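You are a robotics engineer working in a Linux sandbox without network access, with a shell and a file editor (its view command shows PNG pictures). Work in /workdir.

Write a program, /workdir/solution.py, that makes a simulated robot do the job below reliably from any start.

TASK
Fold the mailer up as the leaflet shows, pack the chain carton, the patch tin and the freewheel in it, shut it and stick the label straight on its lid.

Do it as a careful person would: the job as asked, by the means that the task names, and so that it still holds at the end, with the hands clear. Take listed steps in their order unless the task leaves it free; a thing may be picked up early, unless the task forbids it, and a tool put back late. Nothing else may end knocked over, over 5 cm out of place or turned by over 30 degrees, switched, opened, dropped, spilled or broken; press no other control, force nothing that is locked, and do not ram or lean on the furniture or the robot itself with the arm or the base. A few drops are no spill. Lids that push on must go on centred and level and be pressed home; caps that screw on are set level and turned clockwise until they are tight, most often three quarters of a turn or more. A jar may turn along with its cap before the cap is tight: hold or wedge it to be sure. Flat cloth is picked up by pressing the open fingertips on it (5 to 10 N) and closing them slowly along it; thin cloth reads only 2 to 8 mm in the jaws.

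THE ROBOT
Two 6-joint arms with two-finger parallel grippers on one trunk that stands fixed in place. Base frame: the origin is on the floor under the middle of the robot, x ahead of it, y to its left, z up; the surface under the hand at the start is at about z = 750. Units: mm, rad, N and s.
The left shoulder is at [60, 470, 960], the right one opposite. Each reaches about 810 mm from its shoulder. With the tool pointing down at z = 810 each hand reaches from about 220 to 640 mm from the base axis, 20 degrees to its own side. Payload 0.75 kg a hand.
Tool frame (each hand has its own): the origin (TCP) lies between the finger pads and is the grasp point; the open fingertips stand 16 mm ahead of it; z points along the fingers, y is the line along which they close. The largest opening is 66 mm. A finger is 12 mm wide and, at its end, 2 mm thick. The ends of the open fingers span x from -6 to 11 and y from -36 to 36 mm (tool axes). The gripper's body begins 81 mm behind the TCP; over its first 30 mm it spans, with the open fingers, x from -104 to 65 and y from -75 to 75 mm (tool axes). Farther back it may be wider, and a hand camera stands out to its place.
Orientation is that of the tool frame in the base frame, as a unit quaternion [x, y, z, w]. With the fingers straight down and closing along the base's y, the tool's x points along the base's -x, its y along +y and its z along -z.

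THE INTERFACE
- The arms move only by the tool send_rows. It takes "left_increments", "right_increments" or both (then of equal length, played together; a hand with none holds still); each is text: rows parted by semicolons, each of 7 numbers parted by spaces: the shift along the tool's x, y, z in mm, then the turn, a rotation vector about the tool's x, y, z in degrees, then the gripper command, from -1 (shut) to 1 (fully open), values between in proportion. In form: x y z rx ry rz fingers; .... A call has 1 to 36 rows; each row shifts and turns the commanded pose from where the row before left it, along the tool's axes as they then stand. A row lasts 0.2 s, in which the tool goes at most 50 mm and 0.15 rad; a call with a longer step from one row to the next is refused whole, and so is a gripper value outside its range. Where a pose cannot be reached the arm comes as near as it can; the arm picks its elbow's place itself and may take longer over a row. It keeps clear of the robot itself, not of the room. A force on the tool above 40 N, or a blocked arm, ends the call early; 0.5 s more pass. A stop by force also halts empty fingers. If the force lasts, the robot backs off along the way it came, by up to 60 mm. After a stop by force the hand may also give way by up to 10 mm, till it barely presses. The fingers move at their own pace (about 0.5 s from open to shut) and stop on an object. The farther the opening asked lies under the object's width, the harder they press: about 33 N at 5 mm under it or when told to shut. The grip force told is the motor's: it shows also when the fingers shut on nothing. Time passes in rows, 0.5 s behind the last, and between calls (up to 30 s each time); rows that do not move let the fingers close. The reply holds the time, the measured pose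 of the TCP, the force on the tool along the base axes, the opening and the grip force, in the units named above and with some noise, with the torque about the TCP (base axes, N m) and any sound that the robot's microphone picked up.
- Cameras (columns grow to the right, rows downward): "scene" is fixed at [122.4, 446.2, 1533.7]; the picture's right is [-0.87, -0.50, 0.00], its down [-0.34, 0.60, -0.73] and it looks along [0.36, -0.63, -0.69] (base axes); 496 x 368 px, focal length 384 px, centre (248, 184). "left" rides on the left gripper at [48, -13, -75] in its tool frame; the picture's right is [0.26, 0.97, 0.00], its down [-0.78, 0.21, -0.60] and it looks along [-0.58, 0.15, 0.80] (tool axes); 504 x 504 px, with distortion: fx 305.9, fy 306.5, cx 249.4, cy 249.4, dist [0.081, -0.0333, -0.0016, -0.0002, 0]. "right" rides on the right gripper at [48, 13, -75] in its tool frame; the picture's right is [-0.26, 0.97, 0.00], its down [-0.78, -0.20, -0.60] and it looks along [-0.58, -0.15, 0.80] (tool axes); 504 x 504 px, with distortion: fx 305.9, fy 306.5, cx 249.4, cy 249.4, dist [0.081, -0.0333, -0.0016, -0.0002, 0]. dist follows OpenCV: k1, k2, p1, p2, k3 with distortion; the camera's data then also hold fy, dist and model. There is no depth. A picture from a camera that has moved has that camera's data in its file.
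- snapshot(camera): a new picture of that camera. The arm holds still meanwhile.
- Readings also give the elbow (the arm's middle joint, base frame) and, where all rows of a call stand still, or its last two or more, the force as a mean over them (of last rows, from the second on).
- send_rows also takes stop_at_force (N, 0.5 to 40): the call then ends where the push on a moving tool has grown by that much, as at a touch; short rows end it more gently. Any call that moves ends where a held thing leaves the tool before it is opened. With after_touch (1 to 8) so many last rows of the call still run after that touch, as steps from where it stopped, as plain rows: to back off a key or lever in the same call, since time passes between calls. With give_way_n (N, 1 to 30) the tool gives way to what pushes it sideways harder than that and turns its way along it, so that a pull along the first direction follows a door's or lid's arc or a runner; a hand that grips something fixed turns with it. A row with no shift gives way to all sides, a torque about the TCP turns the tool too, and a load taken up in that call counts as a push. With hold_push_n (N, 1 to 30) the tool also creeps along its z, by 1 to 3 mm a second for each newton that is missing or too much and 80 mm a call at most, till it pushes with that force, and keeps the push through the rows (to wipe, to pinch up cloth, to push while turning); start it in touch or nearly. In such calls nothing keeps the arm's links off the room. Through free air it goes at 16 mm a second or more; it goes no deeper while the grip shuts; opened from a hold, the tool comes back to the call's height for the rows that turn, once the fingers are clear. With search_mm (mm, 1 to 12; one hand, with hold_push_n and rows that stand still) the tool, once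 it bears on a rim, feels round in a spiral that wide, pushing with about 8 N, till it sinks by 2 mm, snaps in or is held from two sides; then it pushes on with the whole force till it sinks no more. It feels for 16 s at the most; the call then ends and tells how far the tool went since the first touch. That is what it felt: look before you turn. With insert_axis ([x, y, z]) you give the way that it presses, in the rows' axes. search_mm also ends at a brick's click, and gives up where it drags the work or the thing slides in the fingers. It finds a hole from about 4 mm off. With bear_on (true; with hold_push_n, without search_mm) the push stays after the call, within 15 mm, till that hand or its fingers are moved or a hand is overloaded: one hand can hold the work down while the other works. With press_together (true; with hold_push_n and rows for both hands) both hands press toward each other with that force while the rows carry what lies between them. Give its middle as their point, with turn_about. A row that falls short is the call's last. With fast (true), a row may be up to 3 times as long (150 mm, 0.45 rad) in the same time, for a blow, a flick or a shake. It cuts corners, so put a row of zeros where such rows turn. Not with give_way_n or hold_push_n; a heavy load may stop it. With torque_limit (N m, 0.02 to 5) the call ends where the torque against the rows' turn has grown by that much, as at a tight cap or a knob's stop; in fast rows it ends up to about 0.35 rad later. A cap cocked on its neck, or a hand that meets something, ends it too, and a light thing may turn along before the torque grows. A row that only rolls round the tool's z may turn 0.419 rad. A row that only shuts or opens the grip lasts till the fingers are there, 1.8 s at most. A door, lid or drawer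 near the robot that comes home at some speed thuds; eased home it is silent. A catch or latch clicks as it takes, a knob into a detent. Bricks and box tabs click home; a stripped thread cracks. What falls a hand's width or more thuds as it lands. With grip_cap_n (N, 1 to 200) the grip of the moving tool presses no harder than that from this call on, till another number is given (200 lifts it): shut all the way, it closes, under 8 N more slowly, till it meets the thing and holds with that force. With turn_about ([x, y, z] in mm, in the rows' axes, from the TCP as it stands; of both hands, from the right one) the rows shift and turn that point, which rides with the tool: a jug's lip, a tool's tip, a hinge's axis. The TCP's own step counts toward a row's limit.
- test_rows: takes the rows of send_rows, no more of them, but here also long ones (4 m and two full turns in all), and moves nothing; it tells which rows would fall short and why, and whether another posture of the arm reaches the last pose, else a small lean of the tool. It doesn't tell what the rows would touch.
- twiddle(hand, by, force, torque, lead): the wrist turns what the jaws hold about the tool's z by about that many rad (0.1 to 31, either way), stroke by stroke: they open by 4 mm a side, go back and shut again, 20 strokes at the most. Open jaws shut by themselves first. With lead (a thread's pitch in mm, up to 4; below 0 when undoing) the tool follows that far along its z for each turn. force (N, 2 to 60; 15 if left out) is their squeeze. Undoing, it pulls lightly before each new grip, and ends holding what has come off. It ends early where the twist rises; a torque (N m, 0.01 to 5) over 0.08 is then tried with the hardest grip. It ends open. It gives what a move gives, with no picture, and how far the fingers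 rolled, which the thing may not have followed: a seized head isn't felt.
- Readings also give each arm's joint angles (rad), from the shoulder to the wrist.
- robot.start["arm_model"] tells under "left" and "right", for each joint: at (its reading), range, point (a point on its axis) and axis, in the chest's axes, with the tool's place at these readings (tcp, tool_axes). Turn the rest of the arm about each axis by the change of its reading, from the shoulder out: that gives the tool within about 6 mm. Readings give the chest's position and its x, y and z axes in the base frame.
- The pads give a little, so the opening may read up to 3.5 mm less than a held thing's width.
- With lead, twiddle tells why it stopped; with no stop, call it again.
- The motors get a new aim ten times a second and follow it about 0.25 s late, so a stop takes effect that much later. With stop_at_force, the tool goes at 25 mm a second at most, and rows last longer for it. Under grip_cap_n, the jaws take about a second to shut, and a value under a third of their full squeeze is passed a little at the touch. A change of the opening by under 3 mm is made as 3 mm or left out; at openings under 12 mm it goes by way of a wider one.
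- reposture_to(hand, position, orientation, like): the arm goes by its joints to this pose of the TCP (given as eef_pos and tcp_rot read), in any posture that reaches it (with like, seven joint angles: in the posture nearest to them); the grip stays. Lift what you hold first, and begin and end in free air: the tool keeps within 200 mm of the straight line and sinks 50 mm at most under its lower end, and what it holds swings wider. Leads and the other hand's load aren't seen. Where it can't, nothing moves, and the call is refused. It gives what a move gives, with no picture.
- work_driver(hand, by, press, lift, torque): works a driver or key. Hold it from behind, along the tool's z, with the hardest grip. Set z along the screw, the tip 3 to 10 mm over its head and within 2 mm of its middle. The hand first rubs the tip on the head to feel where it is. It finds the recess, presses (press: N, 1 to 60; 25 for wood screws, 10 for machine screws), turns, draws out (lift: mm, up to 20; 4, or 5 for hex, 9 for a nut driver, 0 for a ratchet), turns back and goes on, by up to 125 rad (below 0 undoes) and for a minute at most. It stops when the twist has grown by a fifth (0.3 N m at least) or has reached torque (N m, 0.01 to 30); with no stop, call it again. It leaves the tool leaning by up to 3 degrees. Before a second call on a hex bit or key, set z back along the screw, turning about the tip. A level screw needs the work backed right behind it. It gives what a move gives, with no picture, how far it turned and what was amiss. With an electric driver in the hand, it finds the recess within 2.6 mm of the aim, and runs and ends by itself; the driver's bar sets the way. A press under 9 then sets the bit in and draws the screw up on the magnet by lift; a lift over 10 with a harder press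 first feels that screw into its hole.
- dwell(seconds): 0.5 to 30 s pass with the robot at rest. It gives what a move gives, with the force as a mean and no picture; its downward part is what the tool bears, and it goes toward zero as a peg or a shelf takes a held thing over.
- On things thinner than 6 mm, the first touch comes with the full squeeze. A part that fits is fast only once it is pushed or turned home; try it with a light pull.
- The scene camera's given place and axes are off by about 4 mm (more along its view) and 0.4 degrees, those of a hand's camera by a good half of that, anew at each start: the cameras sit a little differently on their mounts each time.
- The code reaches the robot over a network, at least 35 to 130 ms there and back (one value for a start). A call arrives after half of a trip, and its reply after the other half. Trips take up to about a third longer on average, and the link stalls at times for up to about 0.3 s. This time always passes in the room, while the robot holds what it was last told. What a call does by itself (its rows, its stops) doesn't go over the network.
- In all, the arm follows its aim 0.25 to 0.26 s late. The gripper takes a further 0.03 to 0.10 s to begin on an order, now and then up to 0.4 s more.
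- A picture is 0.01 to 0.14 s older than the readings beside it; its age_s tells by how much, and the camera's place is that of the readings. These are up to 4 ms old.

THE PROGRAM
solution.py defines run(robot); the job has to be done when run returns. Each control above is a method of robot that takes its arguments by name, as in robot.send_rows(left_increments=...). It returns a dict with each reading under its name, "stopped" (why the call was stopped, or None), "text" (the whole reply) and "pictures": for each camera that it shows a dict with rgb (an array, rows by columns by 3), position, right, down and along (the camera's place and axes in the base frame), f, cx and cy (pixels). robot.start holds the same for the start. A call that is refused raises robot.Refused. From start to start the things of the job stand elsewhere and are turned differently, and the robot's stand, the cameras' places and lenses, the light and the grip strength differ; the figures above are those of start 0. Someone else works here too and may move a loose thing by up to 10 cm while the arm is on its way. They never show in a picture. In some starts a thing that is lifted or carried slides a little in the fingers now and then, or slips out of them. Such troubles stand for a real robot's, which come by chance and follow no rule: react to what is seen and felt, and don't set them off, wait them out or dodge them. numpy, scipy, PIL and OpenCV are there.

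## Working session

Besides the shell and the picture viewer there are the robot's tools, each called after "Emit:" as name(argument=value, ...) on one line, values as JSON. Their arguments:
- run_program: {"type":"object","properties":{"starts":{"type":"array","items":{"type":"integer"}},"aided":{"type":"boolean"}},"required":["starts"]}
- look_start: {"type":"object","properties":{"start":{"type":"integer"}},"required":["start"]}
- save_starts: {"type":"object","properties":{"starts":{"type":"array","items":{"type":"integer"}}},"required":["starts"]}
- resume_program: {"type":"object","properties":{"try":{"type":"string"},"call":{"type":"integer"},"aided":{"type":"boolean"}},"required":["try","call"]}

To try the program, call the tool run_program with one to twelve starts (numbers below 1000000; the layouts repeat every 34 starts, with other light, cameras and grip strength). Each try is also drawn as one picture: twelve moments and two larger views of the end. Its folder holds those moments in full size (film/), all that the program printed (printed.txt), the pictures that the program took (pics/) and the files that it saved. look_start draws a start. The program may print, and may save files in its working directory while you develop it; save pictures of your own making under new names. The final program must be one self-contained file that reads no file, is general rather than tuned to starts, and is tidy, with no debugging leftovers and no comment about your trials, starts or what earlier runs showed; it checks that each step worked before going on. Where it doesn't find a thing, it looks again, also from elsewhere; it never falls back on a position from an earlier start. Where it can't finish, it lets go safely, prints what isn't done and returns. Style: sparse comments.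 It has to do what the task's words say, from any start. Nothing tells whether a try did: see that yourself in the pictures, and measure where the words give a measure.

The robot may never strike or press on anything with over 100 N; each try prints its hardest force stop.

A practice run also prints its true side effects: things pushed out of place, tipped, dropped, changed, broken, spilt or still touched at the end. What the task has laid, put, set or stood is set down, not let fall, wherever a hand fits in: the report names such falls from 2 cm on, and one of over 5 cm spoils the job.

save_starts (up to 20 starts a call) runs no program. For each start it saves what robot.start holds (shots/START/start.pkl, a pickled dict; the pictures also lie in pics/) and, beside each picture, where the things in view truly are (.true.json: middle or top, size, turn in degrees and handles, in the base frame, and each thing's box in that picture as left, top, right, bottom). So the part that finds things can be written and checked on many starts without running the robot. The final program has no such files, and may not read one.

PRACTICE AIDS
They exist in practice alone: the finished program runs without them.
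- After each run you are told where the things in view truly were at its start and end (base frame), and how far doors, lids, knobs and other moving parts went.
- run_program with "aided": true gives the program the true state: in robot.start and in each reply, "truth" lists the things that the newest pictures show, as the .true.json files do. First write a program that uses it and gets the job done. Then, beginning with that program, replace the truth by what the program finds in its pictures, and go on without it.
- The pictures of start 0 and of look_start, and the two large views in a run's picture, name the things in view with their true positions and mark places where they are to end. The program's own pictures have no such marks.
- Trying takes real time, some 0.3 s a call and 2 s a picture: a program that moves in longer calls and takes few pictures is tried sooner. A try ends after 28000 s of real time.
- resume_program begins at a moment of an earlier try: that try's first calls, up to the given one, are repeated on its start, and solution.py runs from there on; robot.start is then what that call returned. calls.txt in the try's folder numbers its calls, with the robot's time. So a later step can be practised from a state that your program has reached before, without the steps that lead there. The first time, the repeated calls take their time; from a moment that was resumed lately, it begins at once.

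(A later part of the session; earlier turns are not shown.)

```bash
cd /workdir; ls; ls dev src; wc -l src/* dev/*.py; cat src/a_core.py
```

```text
__pycache__
dev
pics
runs
shots
solution.py
src
start0
tmp
dev:
calls.py
dbg.py
dry.py
e1.py
e10.py
e11.py
e12.py
e13.py
e14.py
e15.py
e16.py
e17.py
e18.py
e19.py
e2.py
e20.py
e21.py
e22.py
e23.py
e24.py
e25.py
e26.py
e27.py
e28.py
e3.py
e4.py
e5.py
e6.py
e7.py
e8.py
e9.py
geo.py
kin0.py
last.sh
lib.py
lib0.py
logc.py
mk.py
mk.sh
mont.py
replay.py
txt.py
views.py
vis0.py
vis1.py

src:
a_core.py
b_flat.py
c_bot.py
d_box.py
f_fold.py
  200 src/a_core.py
  118 src/b_flat.py
  169 src/c_bot.py
   40 src/d_box.py
  142 src/f_fold.py
   13 dev/calls.py
  120 dev/dbg.py
   30 dev/dry.py
   15 dev/e1.py
   14 dev/e10.py
   30 dev/e11.py
   31 dev/e12.py
   38 dev/e13.py
   35 dev/e14.py
   36 dev/e15.py
   38 dev/e16.py
   33 dev/e17.py
   23 dev/e18.py
   23 dev/e19.py
   26 dev/e2.py
   25 dev/e20.py
   16 dev/e21.py
   23 dev/e22.py
   11 dev/e23.py
   14 dev/e24.py
   26 dev/e25.py
   15 dev/e26.py
   14 dev/e27.py
   11 dev/e28.py
   33 dev/e3.py
   12 dev/e4.py
   23 dev/e5.py
   21 dev/e6.py
   23 dev/e7.py
   16 dev/e8.py
   11 dev/e9.py
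  105 dev/geo.py
   33 dev/kin0.py
    5 dev/lib.py
   55 dev/lib0.py
    8 dev/logc.py
   11 dev/mk.py
   16 dev/mont.py
   24 dev/replay.py
    6 dev/txt.py
   42 dev/views.py
   27 dev/vis0.py
   99 dev/vis1.py
 1899 total
import cv2
import numpy as np
from scipy.ndimage import gaussian_filter1d
from scipy.optimize import least_squares
from scipy.spatial.transform import Rotation as Rot

TABLE = 750.0
HANDS = ('left', 'right')
SIDE = {'left': -1, 'right': 1}
JOINTS = [0, 1, 3, 4, 5, 6]
EX, EY, EZ = np.eye(3)


class Failed(Exception):
    pass


def vec(*v):
    return np.array(v, float)


def unit(v):
    v = np.asarray(v, float)
    return v / np.linalg.norm(v)


def sind(deg):
    return np.sin(np.radians(deg))


def cosd(deg):
    return np.cos(np.radians(deg))


def expm(w):
    a = np.sqrt(w @ w)
    if a < 1e-12:
        return np.eye(3)
    x, y, z = w / a
    K = np.array([[0, -z, y], [z, 0, -x], [-y, x, 0]])
    return np.eye(3) + np.sin(a) * K + (1 - np.cos(a)) * K @ K


def logm(R):
    return Rot.from_matrix(R).as_rotvec()


def rot(axis, deg):
    return expm(unit(axis) * np.radians(deg))


def frame(z, y):
    z = unit(z)
    y = unit(np.asarray(y, float) - z * np.dot(y, z))
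    return np.column_stack([np.cross(y, z), y, z])


def cross(a, b):
    return a[..., [1, 2, 0]] * b[..., [2, 0, 1]] - a[..., [2, 0, 1]] * b[..., [1, 2, 0]]


DOWN = frame(-EZ, EY)
TIP = vec(4.7, 0, 16)


class Arm:
    """Kinematics of one arm. Poses are those of the point between the fingertips."""
    STIFFNESS = vec(150, 320, 330, 50, 115, 30) * 1000

    def __init__(self, name, start):
        self.name = name
        m = start['arm_model'][name]
        self.at = np.array(m['at'])[JOINTS]
        self.limits = np.array(m['range'])[JOINTS]
        self.axes = np.array([unit(m['axis'][j]) for j in JOINTS])
        self.points = np.array(m['point'])[JOINTS] + vec(0, 0, round(start['chest position'][2]))
        self.tcp = np.array(m['tcp']) + vec(0, 0, round(start['chest position'][2]))
        self.tool = Rot.from_matrix(np.array(m['tool_axes']).T).as_matrix()
        self.offset = np.zeros(6)
        self.mount = np.zeros(6)
        self.read(start)
        self.opening = 66.0
        self.settle()

    def settle(self):
        """Take the measured pose as the commanded one."""
        self.cmd, self.push = self.raw, np.zeros(3)
        self.goal = self.q.copy()
        self.lag = np.zeros(6)

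    def fk(self, q):
        R, t = np.eye(3), np.zeros(3)
        axes, points = np.empty((6, 3)), np.empty((6, 3))
        for j in range(6):
            axes[j], points[j] = R @ self.axes[j], R @ self.points[j] + t
            Q = expm(axes[j] * (q[j] - self.at[j]))
            R, t = Q @ R, Q @ (t - points[j]) + points[j]
        p = R @ self.tcp + t
        return p, R @ self.tool, cross(axes, p - points).T, axes.T

    def true(self, q):
        p, R, Jp, Jr = self.fk(q + self.offset)
        return p + R @ TIP, R, Jp + cross(Jr.T, R @ TIP).T, Jr

    def ik(self, p, R, q):
        q = q.copy()
        for _ in range(40):
            p0, R0, Jp, Jr = self.true(q)
            e = np.r_[p - p0, 200 * logm(R @ R0.T)]
            if np.abs(e).max() < .02:
                break
            J = np.vstack([Jp, 200 * Jr])
            d = np.linalg.solve(J.T @ J + np.eye(6), J.T @ e)
            q += d * min(1, .3 / np.abs(d).max())
        return q, np.abs(e).max()

    def posture(self, p, R):
        """Joint angles for a pose, with the elbow up and the wrist unflipped; None if out of reach."""
        for roll in (0, 2, -2):
            q, miss = self.ik(p, R, vec(np.arctan2(*(p - self.points[0])[1::-1]), .4, 1.3, 0, 1.2, roll))
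            if q[4] < 0:
                q[3:] = q[3] + np.pi, -q[4], q[5] + np.pi
            q[3:] = (q[3:] + np.pi) % (2 * np.pi) - np.pi
            if miss < 1 and self.within(q):
                return q
        return None

    def within(self, q):
        return (q > self.limits[:, 0] + .03).all() and (q < self.limits[:, 1] - .03).all()

    def read(self, reply):
        n = self.name
        self.raw = np.array(reply[n + '_eef_pos']), Rot.from_quat(reply[n + '_tcp_rot']).as_matrix()
        q = np.array(reply[n + '_joint angles'])[JOINTS]
        p, _, Jp, _ = self.fk(q)
        self.q = q + Jp.T @ np.linalg.solve(Jp @ Jp.T + 3e3 * np.eye(3), self.raw[0] - p)
        self.width = reply[n + '_gripper_width']
        self.force = np.array(reply[n + '_force'])

    @property
    def pose(self):
        return self.true(self.q)[:2]

    @property
    def aim(self):
        return self.true(self.goal)[:2]

    def friction(self, q):
        """How far the joints rest off their command after turning up and after turning down."""
        p, R = self.fk(q)[:2]
        reach = np.linalg.norm((p - 200 * R[:, 2] - self.points[1])[:2]) - 450
        return vec(-2.5, -11 + .028 * reach, -8, -2, 0, -3) / 1000, vec(2.5, 27 + .075 * reach, 7.5, 2, 7, 3) / 1000

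    def trim(self, gain):
        """Put a miss in free air down to the command, so that the next row makes up for it."""
        p0, R0 = self.fk(self.goal)[:2]
        p1, R1 = self.fk(self.goal + gain * (self.q - self.goal))[:2]
        self.cmd = self.cmd[0] + p1 - p0, R1 @ R0.T @ self.cmd[1]

    def row(self, q, opening, push):
        """One row towards joint angles q, leading each joint by its friction and by what it takes to push."""
        lo, hi = self.friction(q)
        self.lag = np.clip(self.lag - (q - self.goal) * (hi - lo) / .004, lo, hi)
        self.goal, self.opening, self.push = q, opening, push
        p1, R1 = self.fk(q - self.lag + push @ self.true(q)[2] / self.STIFFNESS)[:2]
        p0, R0 = self.cmd
        shift, turn = R0.T @ (p1 - p0), logm(R0.T @ R1)
        shift *= min(1, 49.5 / max(np.linalg.norm(shift), 1e-9))
        turn *= min(1, .148 / max(np.linalg.norm(turn), 1e-9))
        row = np.round(np.r_[shift, np.degrees(turn), opening / 33 - 1], 3)
        self.cmd = p0 + R0 @ row[:3], R0 @ expm(np.radians(row[3:6]))
        return ' '.join('%.3f' % x for x in row)


def camera_pose(pic):
    R = np.column_stack([pic['right'], pic['down'], pic['along']])
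    return np.array(pic['position'], float), Rot.from_matrix(R).as_matrix()


def project(pic, X, pose):
    c = (np.asarray(X, float) - pose[0]) @ pose[1]
    z = np.maximum(c[..., 2], 1e-3)
    x, y = c[..., 0] / z, c[..., 1] / z
    if 'dist' in pic:
        k1, k2, p1, p2, k3 = pic['dist']
        r2 = np.minimum(x * x + y * y, 2.0)
        k = 1 + k1 * r2 + k2 * r2 ** 2 + k3 * r2 ** 3
        x, y = x * k + 2 * p1 * x * y + p2 * (r2 + 2 * x * x), y * k + p1 * (r2 + 2 * y * y) + 2 * p2 * x * y
    return np.clip(np.stack([pic['f'] * x + pic['cx'], pic.get('fy', pic['f']) * y + pic['cy']], -1), -9999, 9999)


def sample(img, px):
    px = px.astype(np.float32)
    shape = px.shape[:-1]
    px = px.reshape(shape[0], -1, 2)
    return cv2.remap(img, px[..., 0], px[..., 1], cv2.INTER_LINEAR).reshape(shape + img.shape[2:])


def nudge(pose, x):
    return pose[0] + x[:3], expm(x[3:6]) @ pose[1]
```

```bash
cd /workdir; cat src/c_bot.py; cat src/d_box.py; cat src/f_fold.py
```

```text
class View:
    """A picture together with the readings at its time."""

    def __init__(self, pic, arm=None):
        self.pic, self.arm = pic, arm
        if arm:
            self.q, self.width = arm.q.copy(), arm.width
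            p, R = camera_pose(pic)
            self.eye = arm.raw[1].T @ (p - arm.raw[0]) - TIP, arm.raw[1].T @ R

    @property
    def pose(self):
        if not self.arm:
            return camera_pose(self.pic)
        p, R = self.arm.true(self.q)[:2]
        c, C = nudge(self.arm.eye, self.arm.mount)
        return p + R @ c, R @ C


class Bot:
    def __init__(self, robot):
        self.robot, self.reply = robot, robot.start
        self.arms = {h: Arm(h, robot.start) for h in HANDS}
        for h, arm in self.arms.items():
            arm.eye = View(robot.start['pictures'][h], arm).eye

    def update(self, reply):
        self.reply = reply
        for arm in self.arms.values():
            arm.read(reply)

    def look(self, camera):
        return View(self.robot.snapshot(camera=camera)['pictures'][camera], self.arms.get(camera))

    def move(self, speed=25, turn=6.5, rest=0, options=None, **ways):
        """Play ways of (point, orientation, opening, push) for one hand or both; speed is in mm a row."""
        count = max(len(w) for w in ways.values())
        plans = {h: self.plan((*self.arms[h].aim, self.arms[h].opening, self.arms[h].push), way, count) for h, way in ways.items()}
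        steps = np.max([self.steps(plan, speed, turn) for plan in plans.values()], 0)
        paths = {h: self.follow(self.arms[h], self.arms[h].goal, plan, steps) for h, plan in plans.items()}
        self.play({h: p + p[-1:] * rest for h, p in paths.items()}, options)

    def go(self, speed=40, turn=7.5, **ways):
        """A move that ends in free air."""
        self.move(speed, turn, 1, **ways)
        for h in ways:
            self.arms[h].trim(.7)

    def swing(self, **goals):
        """Go by the joints to the given angles."""
        paths = {}
        for h, stops in goals.items():
            arm = self.arms[h]
            q0, paths[h] = arm.goal, []
            for q1 in map(np.array, stops):
                paths[h] += [(q, arm.opening, 0 * EZ) for q in self.by_joints(arm, q0, q1)]
                q0 = q1
        count = max(len(p) for p in paths.values()) + 1
        self.play({h: p + p[-1:] * (count - len(p)) for h, p in paths.items()})

    def hop(self, height, **goals):
        """Go to poses (point, orientation, opening) by way of a height over the table."""
        paths = {}
        for h, (p, R, opening) in goals.items():
            arm = self.arms[h]
            p0, R0 = arm.aim
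            up, over = (np.r_[x[:2], max(x[2], TABLE + height)] for x in (p0, p))
            q = arm.posture(over, R)
            if q is None:
                raise Failed('the %s hand cannot reach %s' % (h, np.round(over)))
            path = self.line(h, arm.goal, [(None, None, None, 0 * EZ), (up,)], 30)
            arm_up = path[-1][0]
            path += [(x, opening, 0 * EZ) for x in self.by_joints(arm, arm_up, q)]
            paths[h] = path + self.line(h, q, [(p, R, opening, 0 * EZ)], 25, 0 * EZ)
        count = max(len(p) for p in paths.values()) + 1
        self.play({h: p + p[-1:] * (count - len(p)) for h, p in paths.items()})
        for h in goals:
            self.arms[h].trim(.7)

    def line(self, hand, q, way, speed, push=None):
        arm = self.arms[hand]
        plan = self.plan((*arm.true(q)[:2], arm.opening, arm.push if push is None else push), way, len(way))
        return self.follow(arm, q, plan, self.steps(plan, speed, 7.5))

    @staticmethod
    def plan(first, way, count):
        plan = [first]
        for i in range(count):
            given = (*way[i], None, None, None) if i < len(way) else (None,) * 4
            plan.append(tuple(old if new is None else new for old, new in zip(plan[-1], given)))
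        return plan

    @staticmethod
    def steps(plan, speed, turn):
        return [max(1, int(np.ceil(max(np.linalg.norm(p1 - p0) / speed, np.degrees(np.linalg.norm(logm(R1 @ R0.T))) / turn,
                                       np.linalg.norm(f1 - f0) / 3) - .05)))
                for (p0, R0, _, f0), (p1, R1, _, f1) in zip(plan, plan[1:])]

    @staticmethod
    def follow(arm, q, plan, steps):
        path = []
        for (p0, R0, w0, f0), (p1, R1, w1, f1), n in zip(plan, plan[1:], steps):
            turn = logm(R1 @ R0.T)
            for f in np.arange(1, n + 1) / n:
                q, miss = arm.ik(p0 + (p1 - p0) * f, expm(turn * f) @ R0, q)
                if miss > 1 or not arm.within(q):
                    raise Failed('the %s hand cannot reach %s %s' % (arm.name, np.round(p0 + (p1 - p0) * f), np.round(q, 2)))
                path.append((q, w0 + (w1 - w0) * f, f0 + (f1 - f0) * f))
        return path

    @staticmethod
    def by_joints(arm, q0, q1):
        poses = [arm.fk(q0 + (q1 - q0) * f)[:2] for f in np.linspace(0, 1, 7)]
        n = int(6 * max(max(np.linalg.norm(b[0] - a[0]) / 45, np.linalg.norm(logm(b[1] @ a[1].T)) / .14)
                        for a, b in zip(poses, poses[1:]))) + 1
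        return [q0 + (q1 - q0) * (i + 1) / n for i in range(n)]

    def play(self, paths, options=None):
        for i in range(0, max(len(p) for p in paths.values()), 36):
            rows = {h + '_increments': '; '.join(self.arms[h].row(*x) for x in p[i:i + 36]) for h, p in paths.items()}
            self.update(self.robot.send_rows(**rows, **(options or {})))
            if self.reply['stopped']:
                for arm in self.arms.values():
                    arm.settle()
                raise Failed('stopped: %s' % self.reply['stopped'])

    def aim_camera(self, hand, target, along, distance, heading):
        """The hand's pose from which its camera looks along a direction at a target."""
        c, C = self.arms[hand].eye
        R = frame(along, heading) @ C.T
        return target - unit(along) * distance - R @ c, R


def calibrate(shots, place):
    """Fit the arms' reading errors and the blank's place to camera poses (view, pose, weight) in the blank's frame."""
    arms = list({view.arm for view, _, _ in shots})
    spread = np.r_[.025, .012, .012, .07, .04, .07, [2.0] * 3, [.004] * 3]
    floor = np.diag(vec(.4, .4, .4, .0012, .0012, .0012) ** 2)
    whiten = [np.linalg.cholesky(np.linalg.inv(np.linalg.inv(w) + floor)).T for _, _, w in shots]

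    def residuals(x):
        at = Place(*(place.xyt + x[:3] * [1, 1, .005]))
        for i, arm in enumerate(arms):
            arm.offset, arm.mount = (x[3 + 12 * i:15 + 12 * i] * spread).reshape(2, 6)
        out = [x[3:]]
        for arm in arms:
            q = next(view.q for view, _, _ in shots if view.arm is arm)
            out.append((arm.fk(q + arm.offset)[0] - arm.fk(q)[0]) / 6)
        for (view, (c, C), _), W in zip(shots, whiten):
            p, R = view.pose
            out.append(W @ np.r_[at.local(p) - c, logm(at.R.T @ R @ C.T)])
        return np.concatenate(out)

    fit = least_squares(residuals, np.zeros(3 + 12 * len(arms)), loss='soft_l1', f_scale=2.5)
    return Place(*(place.xyt + fit.x[:3] * [1, 1, .005])), residuals(fit.x)[15 * len(arms):].reshape(-1, 6)


def measure_blank(view, guess, reach, turn):
    """(view, camera pose in the blank's frame, weight) and the blank's rough place, or None if it isn't seen."""
    pose, home, best = view.pose, Place(0, 0, 0), None
    for place in search_blank(view.pic, pose, guess, reach, turn, 3):
        (c, C), weight, count, share = fit_camera(view.pic, (home(place.local(pose[0])), place.R.T @ pose[1]), home)
        if count > 70 and share > .55 and (not best or count > best[0]):
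            best = count, (view, (home.local(c), C), weight), place
            if share > .75:
                break
    return best and best[1:]


def mailer_panels():
    """name: (parent, point on the crease, direction away from the crease, outline in the flat blank)"""
    def both(half):
        return half + [(-u, v) for u, v in half[::-1]]

    panels = {
        'base': (None, (0, 0), (0, 1), both([(93.3, -56.5), (93.3, 56.5)])),
        'front': ('base', (0, -56.5), (0, -1), both([(4, -109.6), (9, -114), (10.5, -119.3), (90.3, -119.3), (90.3, -56.5)])),
        'back': ('base', (0, 56.5), (0, 1), both([(90.3, 56.5), (90.3, 119.4)])),
        'lid': ('back', (0, 119.4), (0, 1), both([(82.3, 119.4), (82.3, 229.1)])),
        'flap': ('lid', (0, 229.1), (0, 1), both([(77.5, 229.1), (77.5, 255), (76.5, 273), (70.5, 281.5), (60, 287.3)]))}
    ear = [(90, 60), (139.5, 60), (142.5, 63), (142.5, 102), (118.5, 116), (90, 118)]
    sides = {
        'front ear': ('front', 90, [(u, -v) for u, v in ear]),
        'back ear': ('back', 90, ear),
        'outer': ('base', 93.3, [(93.3, -58), (156.3, -58), (156.3, 58), (93.3, 58)]),
        'top': ('outer', 156.3, [(156.3, -54), (163.1, -53.5), (163.1, 53.5), (156.3, 54)]),
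        'inner': ('top', 163.1, [(163.1, -53.5), (224.3, -50.5), (224.3, 50.5), (163.1, 53.5)]),
        'wing': ('lid', 82, [(82, 121.5), (93, 123.5), (104, 129), (115, 139), (136.3, 169.5), (136.3, 204.3), (82, 223)])}
    for h, s in SIDE.items():
        for name, (parent, crease, outline) in sides.items():
            parent = h + ' ' + parent if parent in sides else parent
            panels[h + ' ' + name] = parent, (crease * s, 0), (s, 0), [(u * s, v) for u, v in outline]
    return {name: (parent, vec(*at, CARD / 2), vec(*away, 0), np.array(outline, float))
            for name, (parent, at, away, outline) in panels.items()}


PANELS = mailer_panels()


def panel_frames(place, folds):
    """For each panel (t, R), so that t + R @ p is where the point p of the flat blank lies. Folds are in degrees."""
    frames = {None: (place.origin, place.R)}
    for name, (parent, at, away, _) in PANELS.items():
        t, R = frames[parent]
        Q = R @ rot(np.cross(away, EZ), folds.get(name, 0))
        frames[name] = t + R @ at - Q @ at, Q
    return frames


HAND = {-1: 'left', 1: 'right'}
FRONT, BACK = -1, 1
END = {FRONT: 'front', BACK: 'back'}


class Folder(Bot):
    """Strokes on the mailer. Side s is 1 for the right and -1 for the left; u counts outwards on that side."""

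    def __init__(self, robot):
        super().__init__(robot)
        self.box, self.folds = None, dict.fromkeys(PANELS, 0.0)

    def at(self, s, u, v, z):
        return self.box((s * u, v, z))

    def towards(self, s, u, v, z):
        return self.box.R @ vec(s * u, v, z)

    def tool(self, s, out, back, roll):
        """Fingers down and closing along u, rolled about the vertical, the wrist leaning outwards and backwards."""
        return self.box.R @ expm(np.radians(vec(-back, s * out, 0))) @ rot(EZ, s * roll) @ frame(-EZ, -EX)

    def finger(self, s, u, v, z, R, opening, which=1):
        """The hand's pose that puts the tip of its outer (1) or inner (-1) finger at a point."""
        across = R[:, 1] * np.sign(R[:, 1] @ self.towards(s, which, 0, 0))
        return self.at(s, u, v, z) - across * opening / 2, R, opening

    def do(self, s, way, speed=5, rest=0, cap=None):
        self.move(speed, rest=rest, options=cap and {'grip_cap_n': cap}, **{HAND[s]: way})

    def reach(self, s, pose, height):
        self.hop(height, **{HAND[s]: pose})

    def stand_by(self, s, height=150):
        self.reach(s, (self.at(s, 250, -40, height), self.tool(s, 10, 0, 0), 66), height)

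    def hold(self, s, u, v, height=25):
        """Press the card to the table with the shut fingers."""
        p = self.at(s, u, v, 5)
        self.reach(s, (p + 12 * EZ, self.tool(s, 41, 10, -139), 0), height)
        self.do(s, [(p,), (None, None, None, -17 * EZ)], 8)

    def pry(self, s, u, v, radius, roll, height):
        """Lift an edge off the table: the outer finger closes on it with a light, steady push and rises."""
        def pose(angle, z=0):
            R = self.tool(s, 8.5 + .12 * angle, 0, roll)
            return self.finger(s, u + 4 - radius * (1 - cosd(angle)), v, z + radius * sind(angle), R, 58)[:2]

        inwards = self.towards(s, -1, 0, 0)
        self.reach(s, (*pose(0, 10), 58), height)
        self.do(s, [pose(0, -1), (None, None, None, -4 * EZ)], 4)
        self.do(s, [(None, None, 0, 3 * inwards - 2 * EZ)], rest=5, cap=4)
        self.do(s, [(*pose(0), None, 6 * inwards)] + [pose(a) for a in np.linspace(0, 45, 7)[1:]], 2.5 + (radius > 60) * 1.5)
        self.note('pried')

    def stand_ear(self, s, end, lean):
        """Stand an ear of a flat wall upright and take it by its tip."""
        self.pry(s, 142.5, end * 84, 52, 175, 75)
        self.do(s, [(*self.on_ear(s, end, 0, 90, self.tool(s, 0, lean, 180)), 0, 0 * EZ)], 4, rest=4)
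        self.do(s, [(None,)], rest=1, cap=200)
        self.note('pinched')

    def fold_back_ear(self, s):
        self.stand_ear(s, BACK, 0)
        tips = (93, 32, 2), (80, 30, 5), (66, 22, 8), (57, 14, 8), (54, 8, 8)
        way = [self.finger(s, u, 84, z, self.tool(s, out, 0, 180), 36) for u, z, out in tips]
        self.do(s, way + [(None, None, None, -6 * EZ)], 7)
        self.wait(6)
        self.note('pressed')
        self.do(s, [(*way[3], 0 * EZ), way[2], way[1], self.finger(s, 110, 84, 45, self.tool(s, 0, 0, 180), 66)], 15)
        self.folds[HAND[s] + ' back ear'] = 95

    def on_ear(self, s, end, wall, ear, R, r=26, l=41):
        """The hand's place for a pinch r from the wall's crease and l from the ear's."""
        n = l * sind(ear)
        p = self.at(s, 90 + l * cosd(ear), end * (56.5 + r * cosd(wall) - n * sind(wall)), 1.3 + r * sind(wall) + n * cosd(wall))
        return p + 5 * R[:, 2], R

    def raise_wall(self, s, end, leans):
        """Swing a wall up by its pinched ear; past halfway a downward push on the ear holds it."""
        way = []
        for wall in range(10, 91, 10):
            R = self.tool(s, 0, np.interp(wall, (0, 45, 60, 90), leans), 180)
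            up, inwards = np.interp(wall, (10, 25, 40, 60, 90), (2, 1, -2, -8, -10)), np.interp(wall, (10, 40, 60, 90), (1, 4, 3, 0))
            way.append((*self.on_ear(s, end, wall, 90, R), 0, self.towards(s, 0, -end * inwards, up)))
        for i in (0, 3, 6):
            self.do(s, way[i:i + 3], 5)
            self.note('raise')
        self.folds[END[end]] = 90

    def unfold_front_ear(self, s):
        way = [(*self.on_ear(s, FRONT, 90, ear, self.tool(s, 0, 0, ear + 90)), 0, -9 * max(sind(ear), 0) * EZ)
               for ear in range(75, -46, -15)]
        self.do(s, way, 8)
        self.wait(2)
        self.do(s, [(None, None, 50)], rest=2)
        self.folds.update({'front': 48, HAND[s] + ' front ear': -5})

    def overfold_front(self, s, top, seconds):
        def tip(wall):
            if wall < 90:
                return self.at(s, -8, -56.5 - 63 * cosd(wall) - np.interp(wall, (55, 90), (16, 3)), 63 * sind(wall) - 26)
            return self.at(s, -8, -56.5 - 43 * cosd(wall) - 3 * sind(wall), 1.3 + 43 * sind(wall) - 3 * cosd(wall))

        start = self.folds['front']
        self.reach(s, (tip(start) + self.towards(s, 0, -14, 0), self.tool(s, 35, 8, -93), 0), 100)
        self.do(s, [(tip(a), None, None, self.towards(s, 0, sind(a), cosd(a)) * a / 30) for a in np.linspace(start, top, 9)], 6)
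        self.wait(seconds)
        self.note('over')
        self.do(s, [(tip(a), None, None, 0 * EZ) for a in np.linspace(top, 70, 6)[1:]], 10)
        self.folds['front'] = 88

    def fold_front_ear(self, s, top=163, seconds=10):
        name, wall = HAND[s] + ' front ear', self.folds['front']
        start = self.folds[name]
        poses = [self.on_ear(s, FRONT, w, ear, self.tool(s, 0, 0, ear - 90), 38, 38)
                 for w, ear in zip(np.r_[wall, [89] * 11], np.linspace(start, top, 12))]
        self.reach(s, (*poses[0], 36), 90)
        self.do(s, [(None, None, 0)], rest=3)
        self.do(s, poses[1:], 8)
        self.wait(seconds)
        self.note('ear over')
        self.do(s, poses[-2:6:-1] + [(None, None, 36)], 12, rest=1)
        self.folds[name] = 92

    def lift_side(self, s, top):
        self.pry(s, 224.3, 0, 124, 0, 90)
        R = self.tool(s, 14, 0, 0)
        way = [(self.at(s, 93.3 + 112 * cosd(a), 0, 112 * sind(a)), R, 0, 0 * EZ) for a in np.linspace(58, top, 3)]
        self.do(s, way, 6)
        self.wait(3)
        self.note('side')
        self.do(s, [(way[0][0], R, 66), (self.at(s, 170, 0, 140),)], 15, cap=200)
        self.folds.update({HAND[s] + ' outer': .45 * top, HAND[s] + ' top': 8, HAND[s] + ' inner': 8})

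    def wait(self, seconds):
        self.update(self.robot.dwell(seconds=seconds))

    def note(self, tag):
        pass
```

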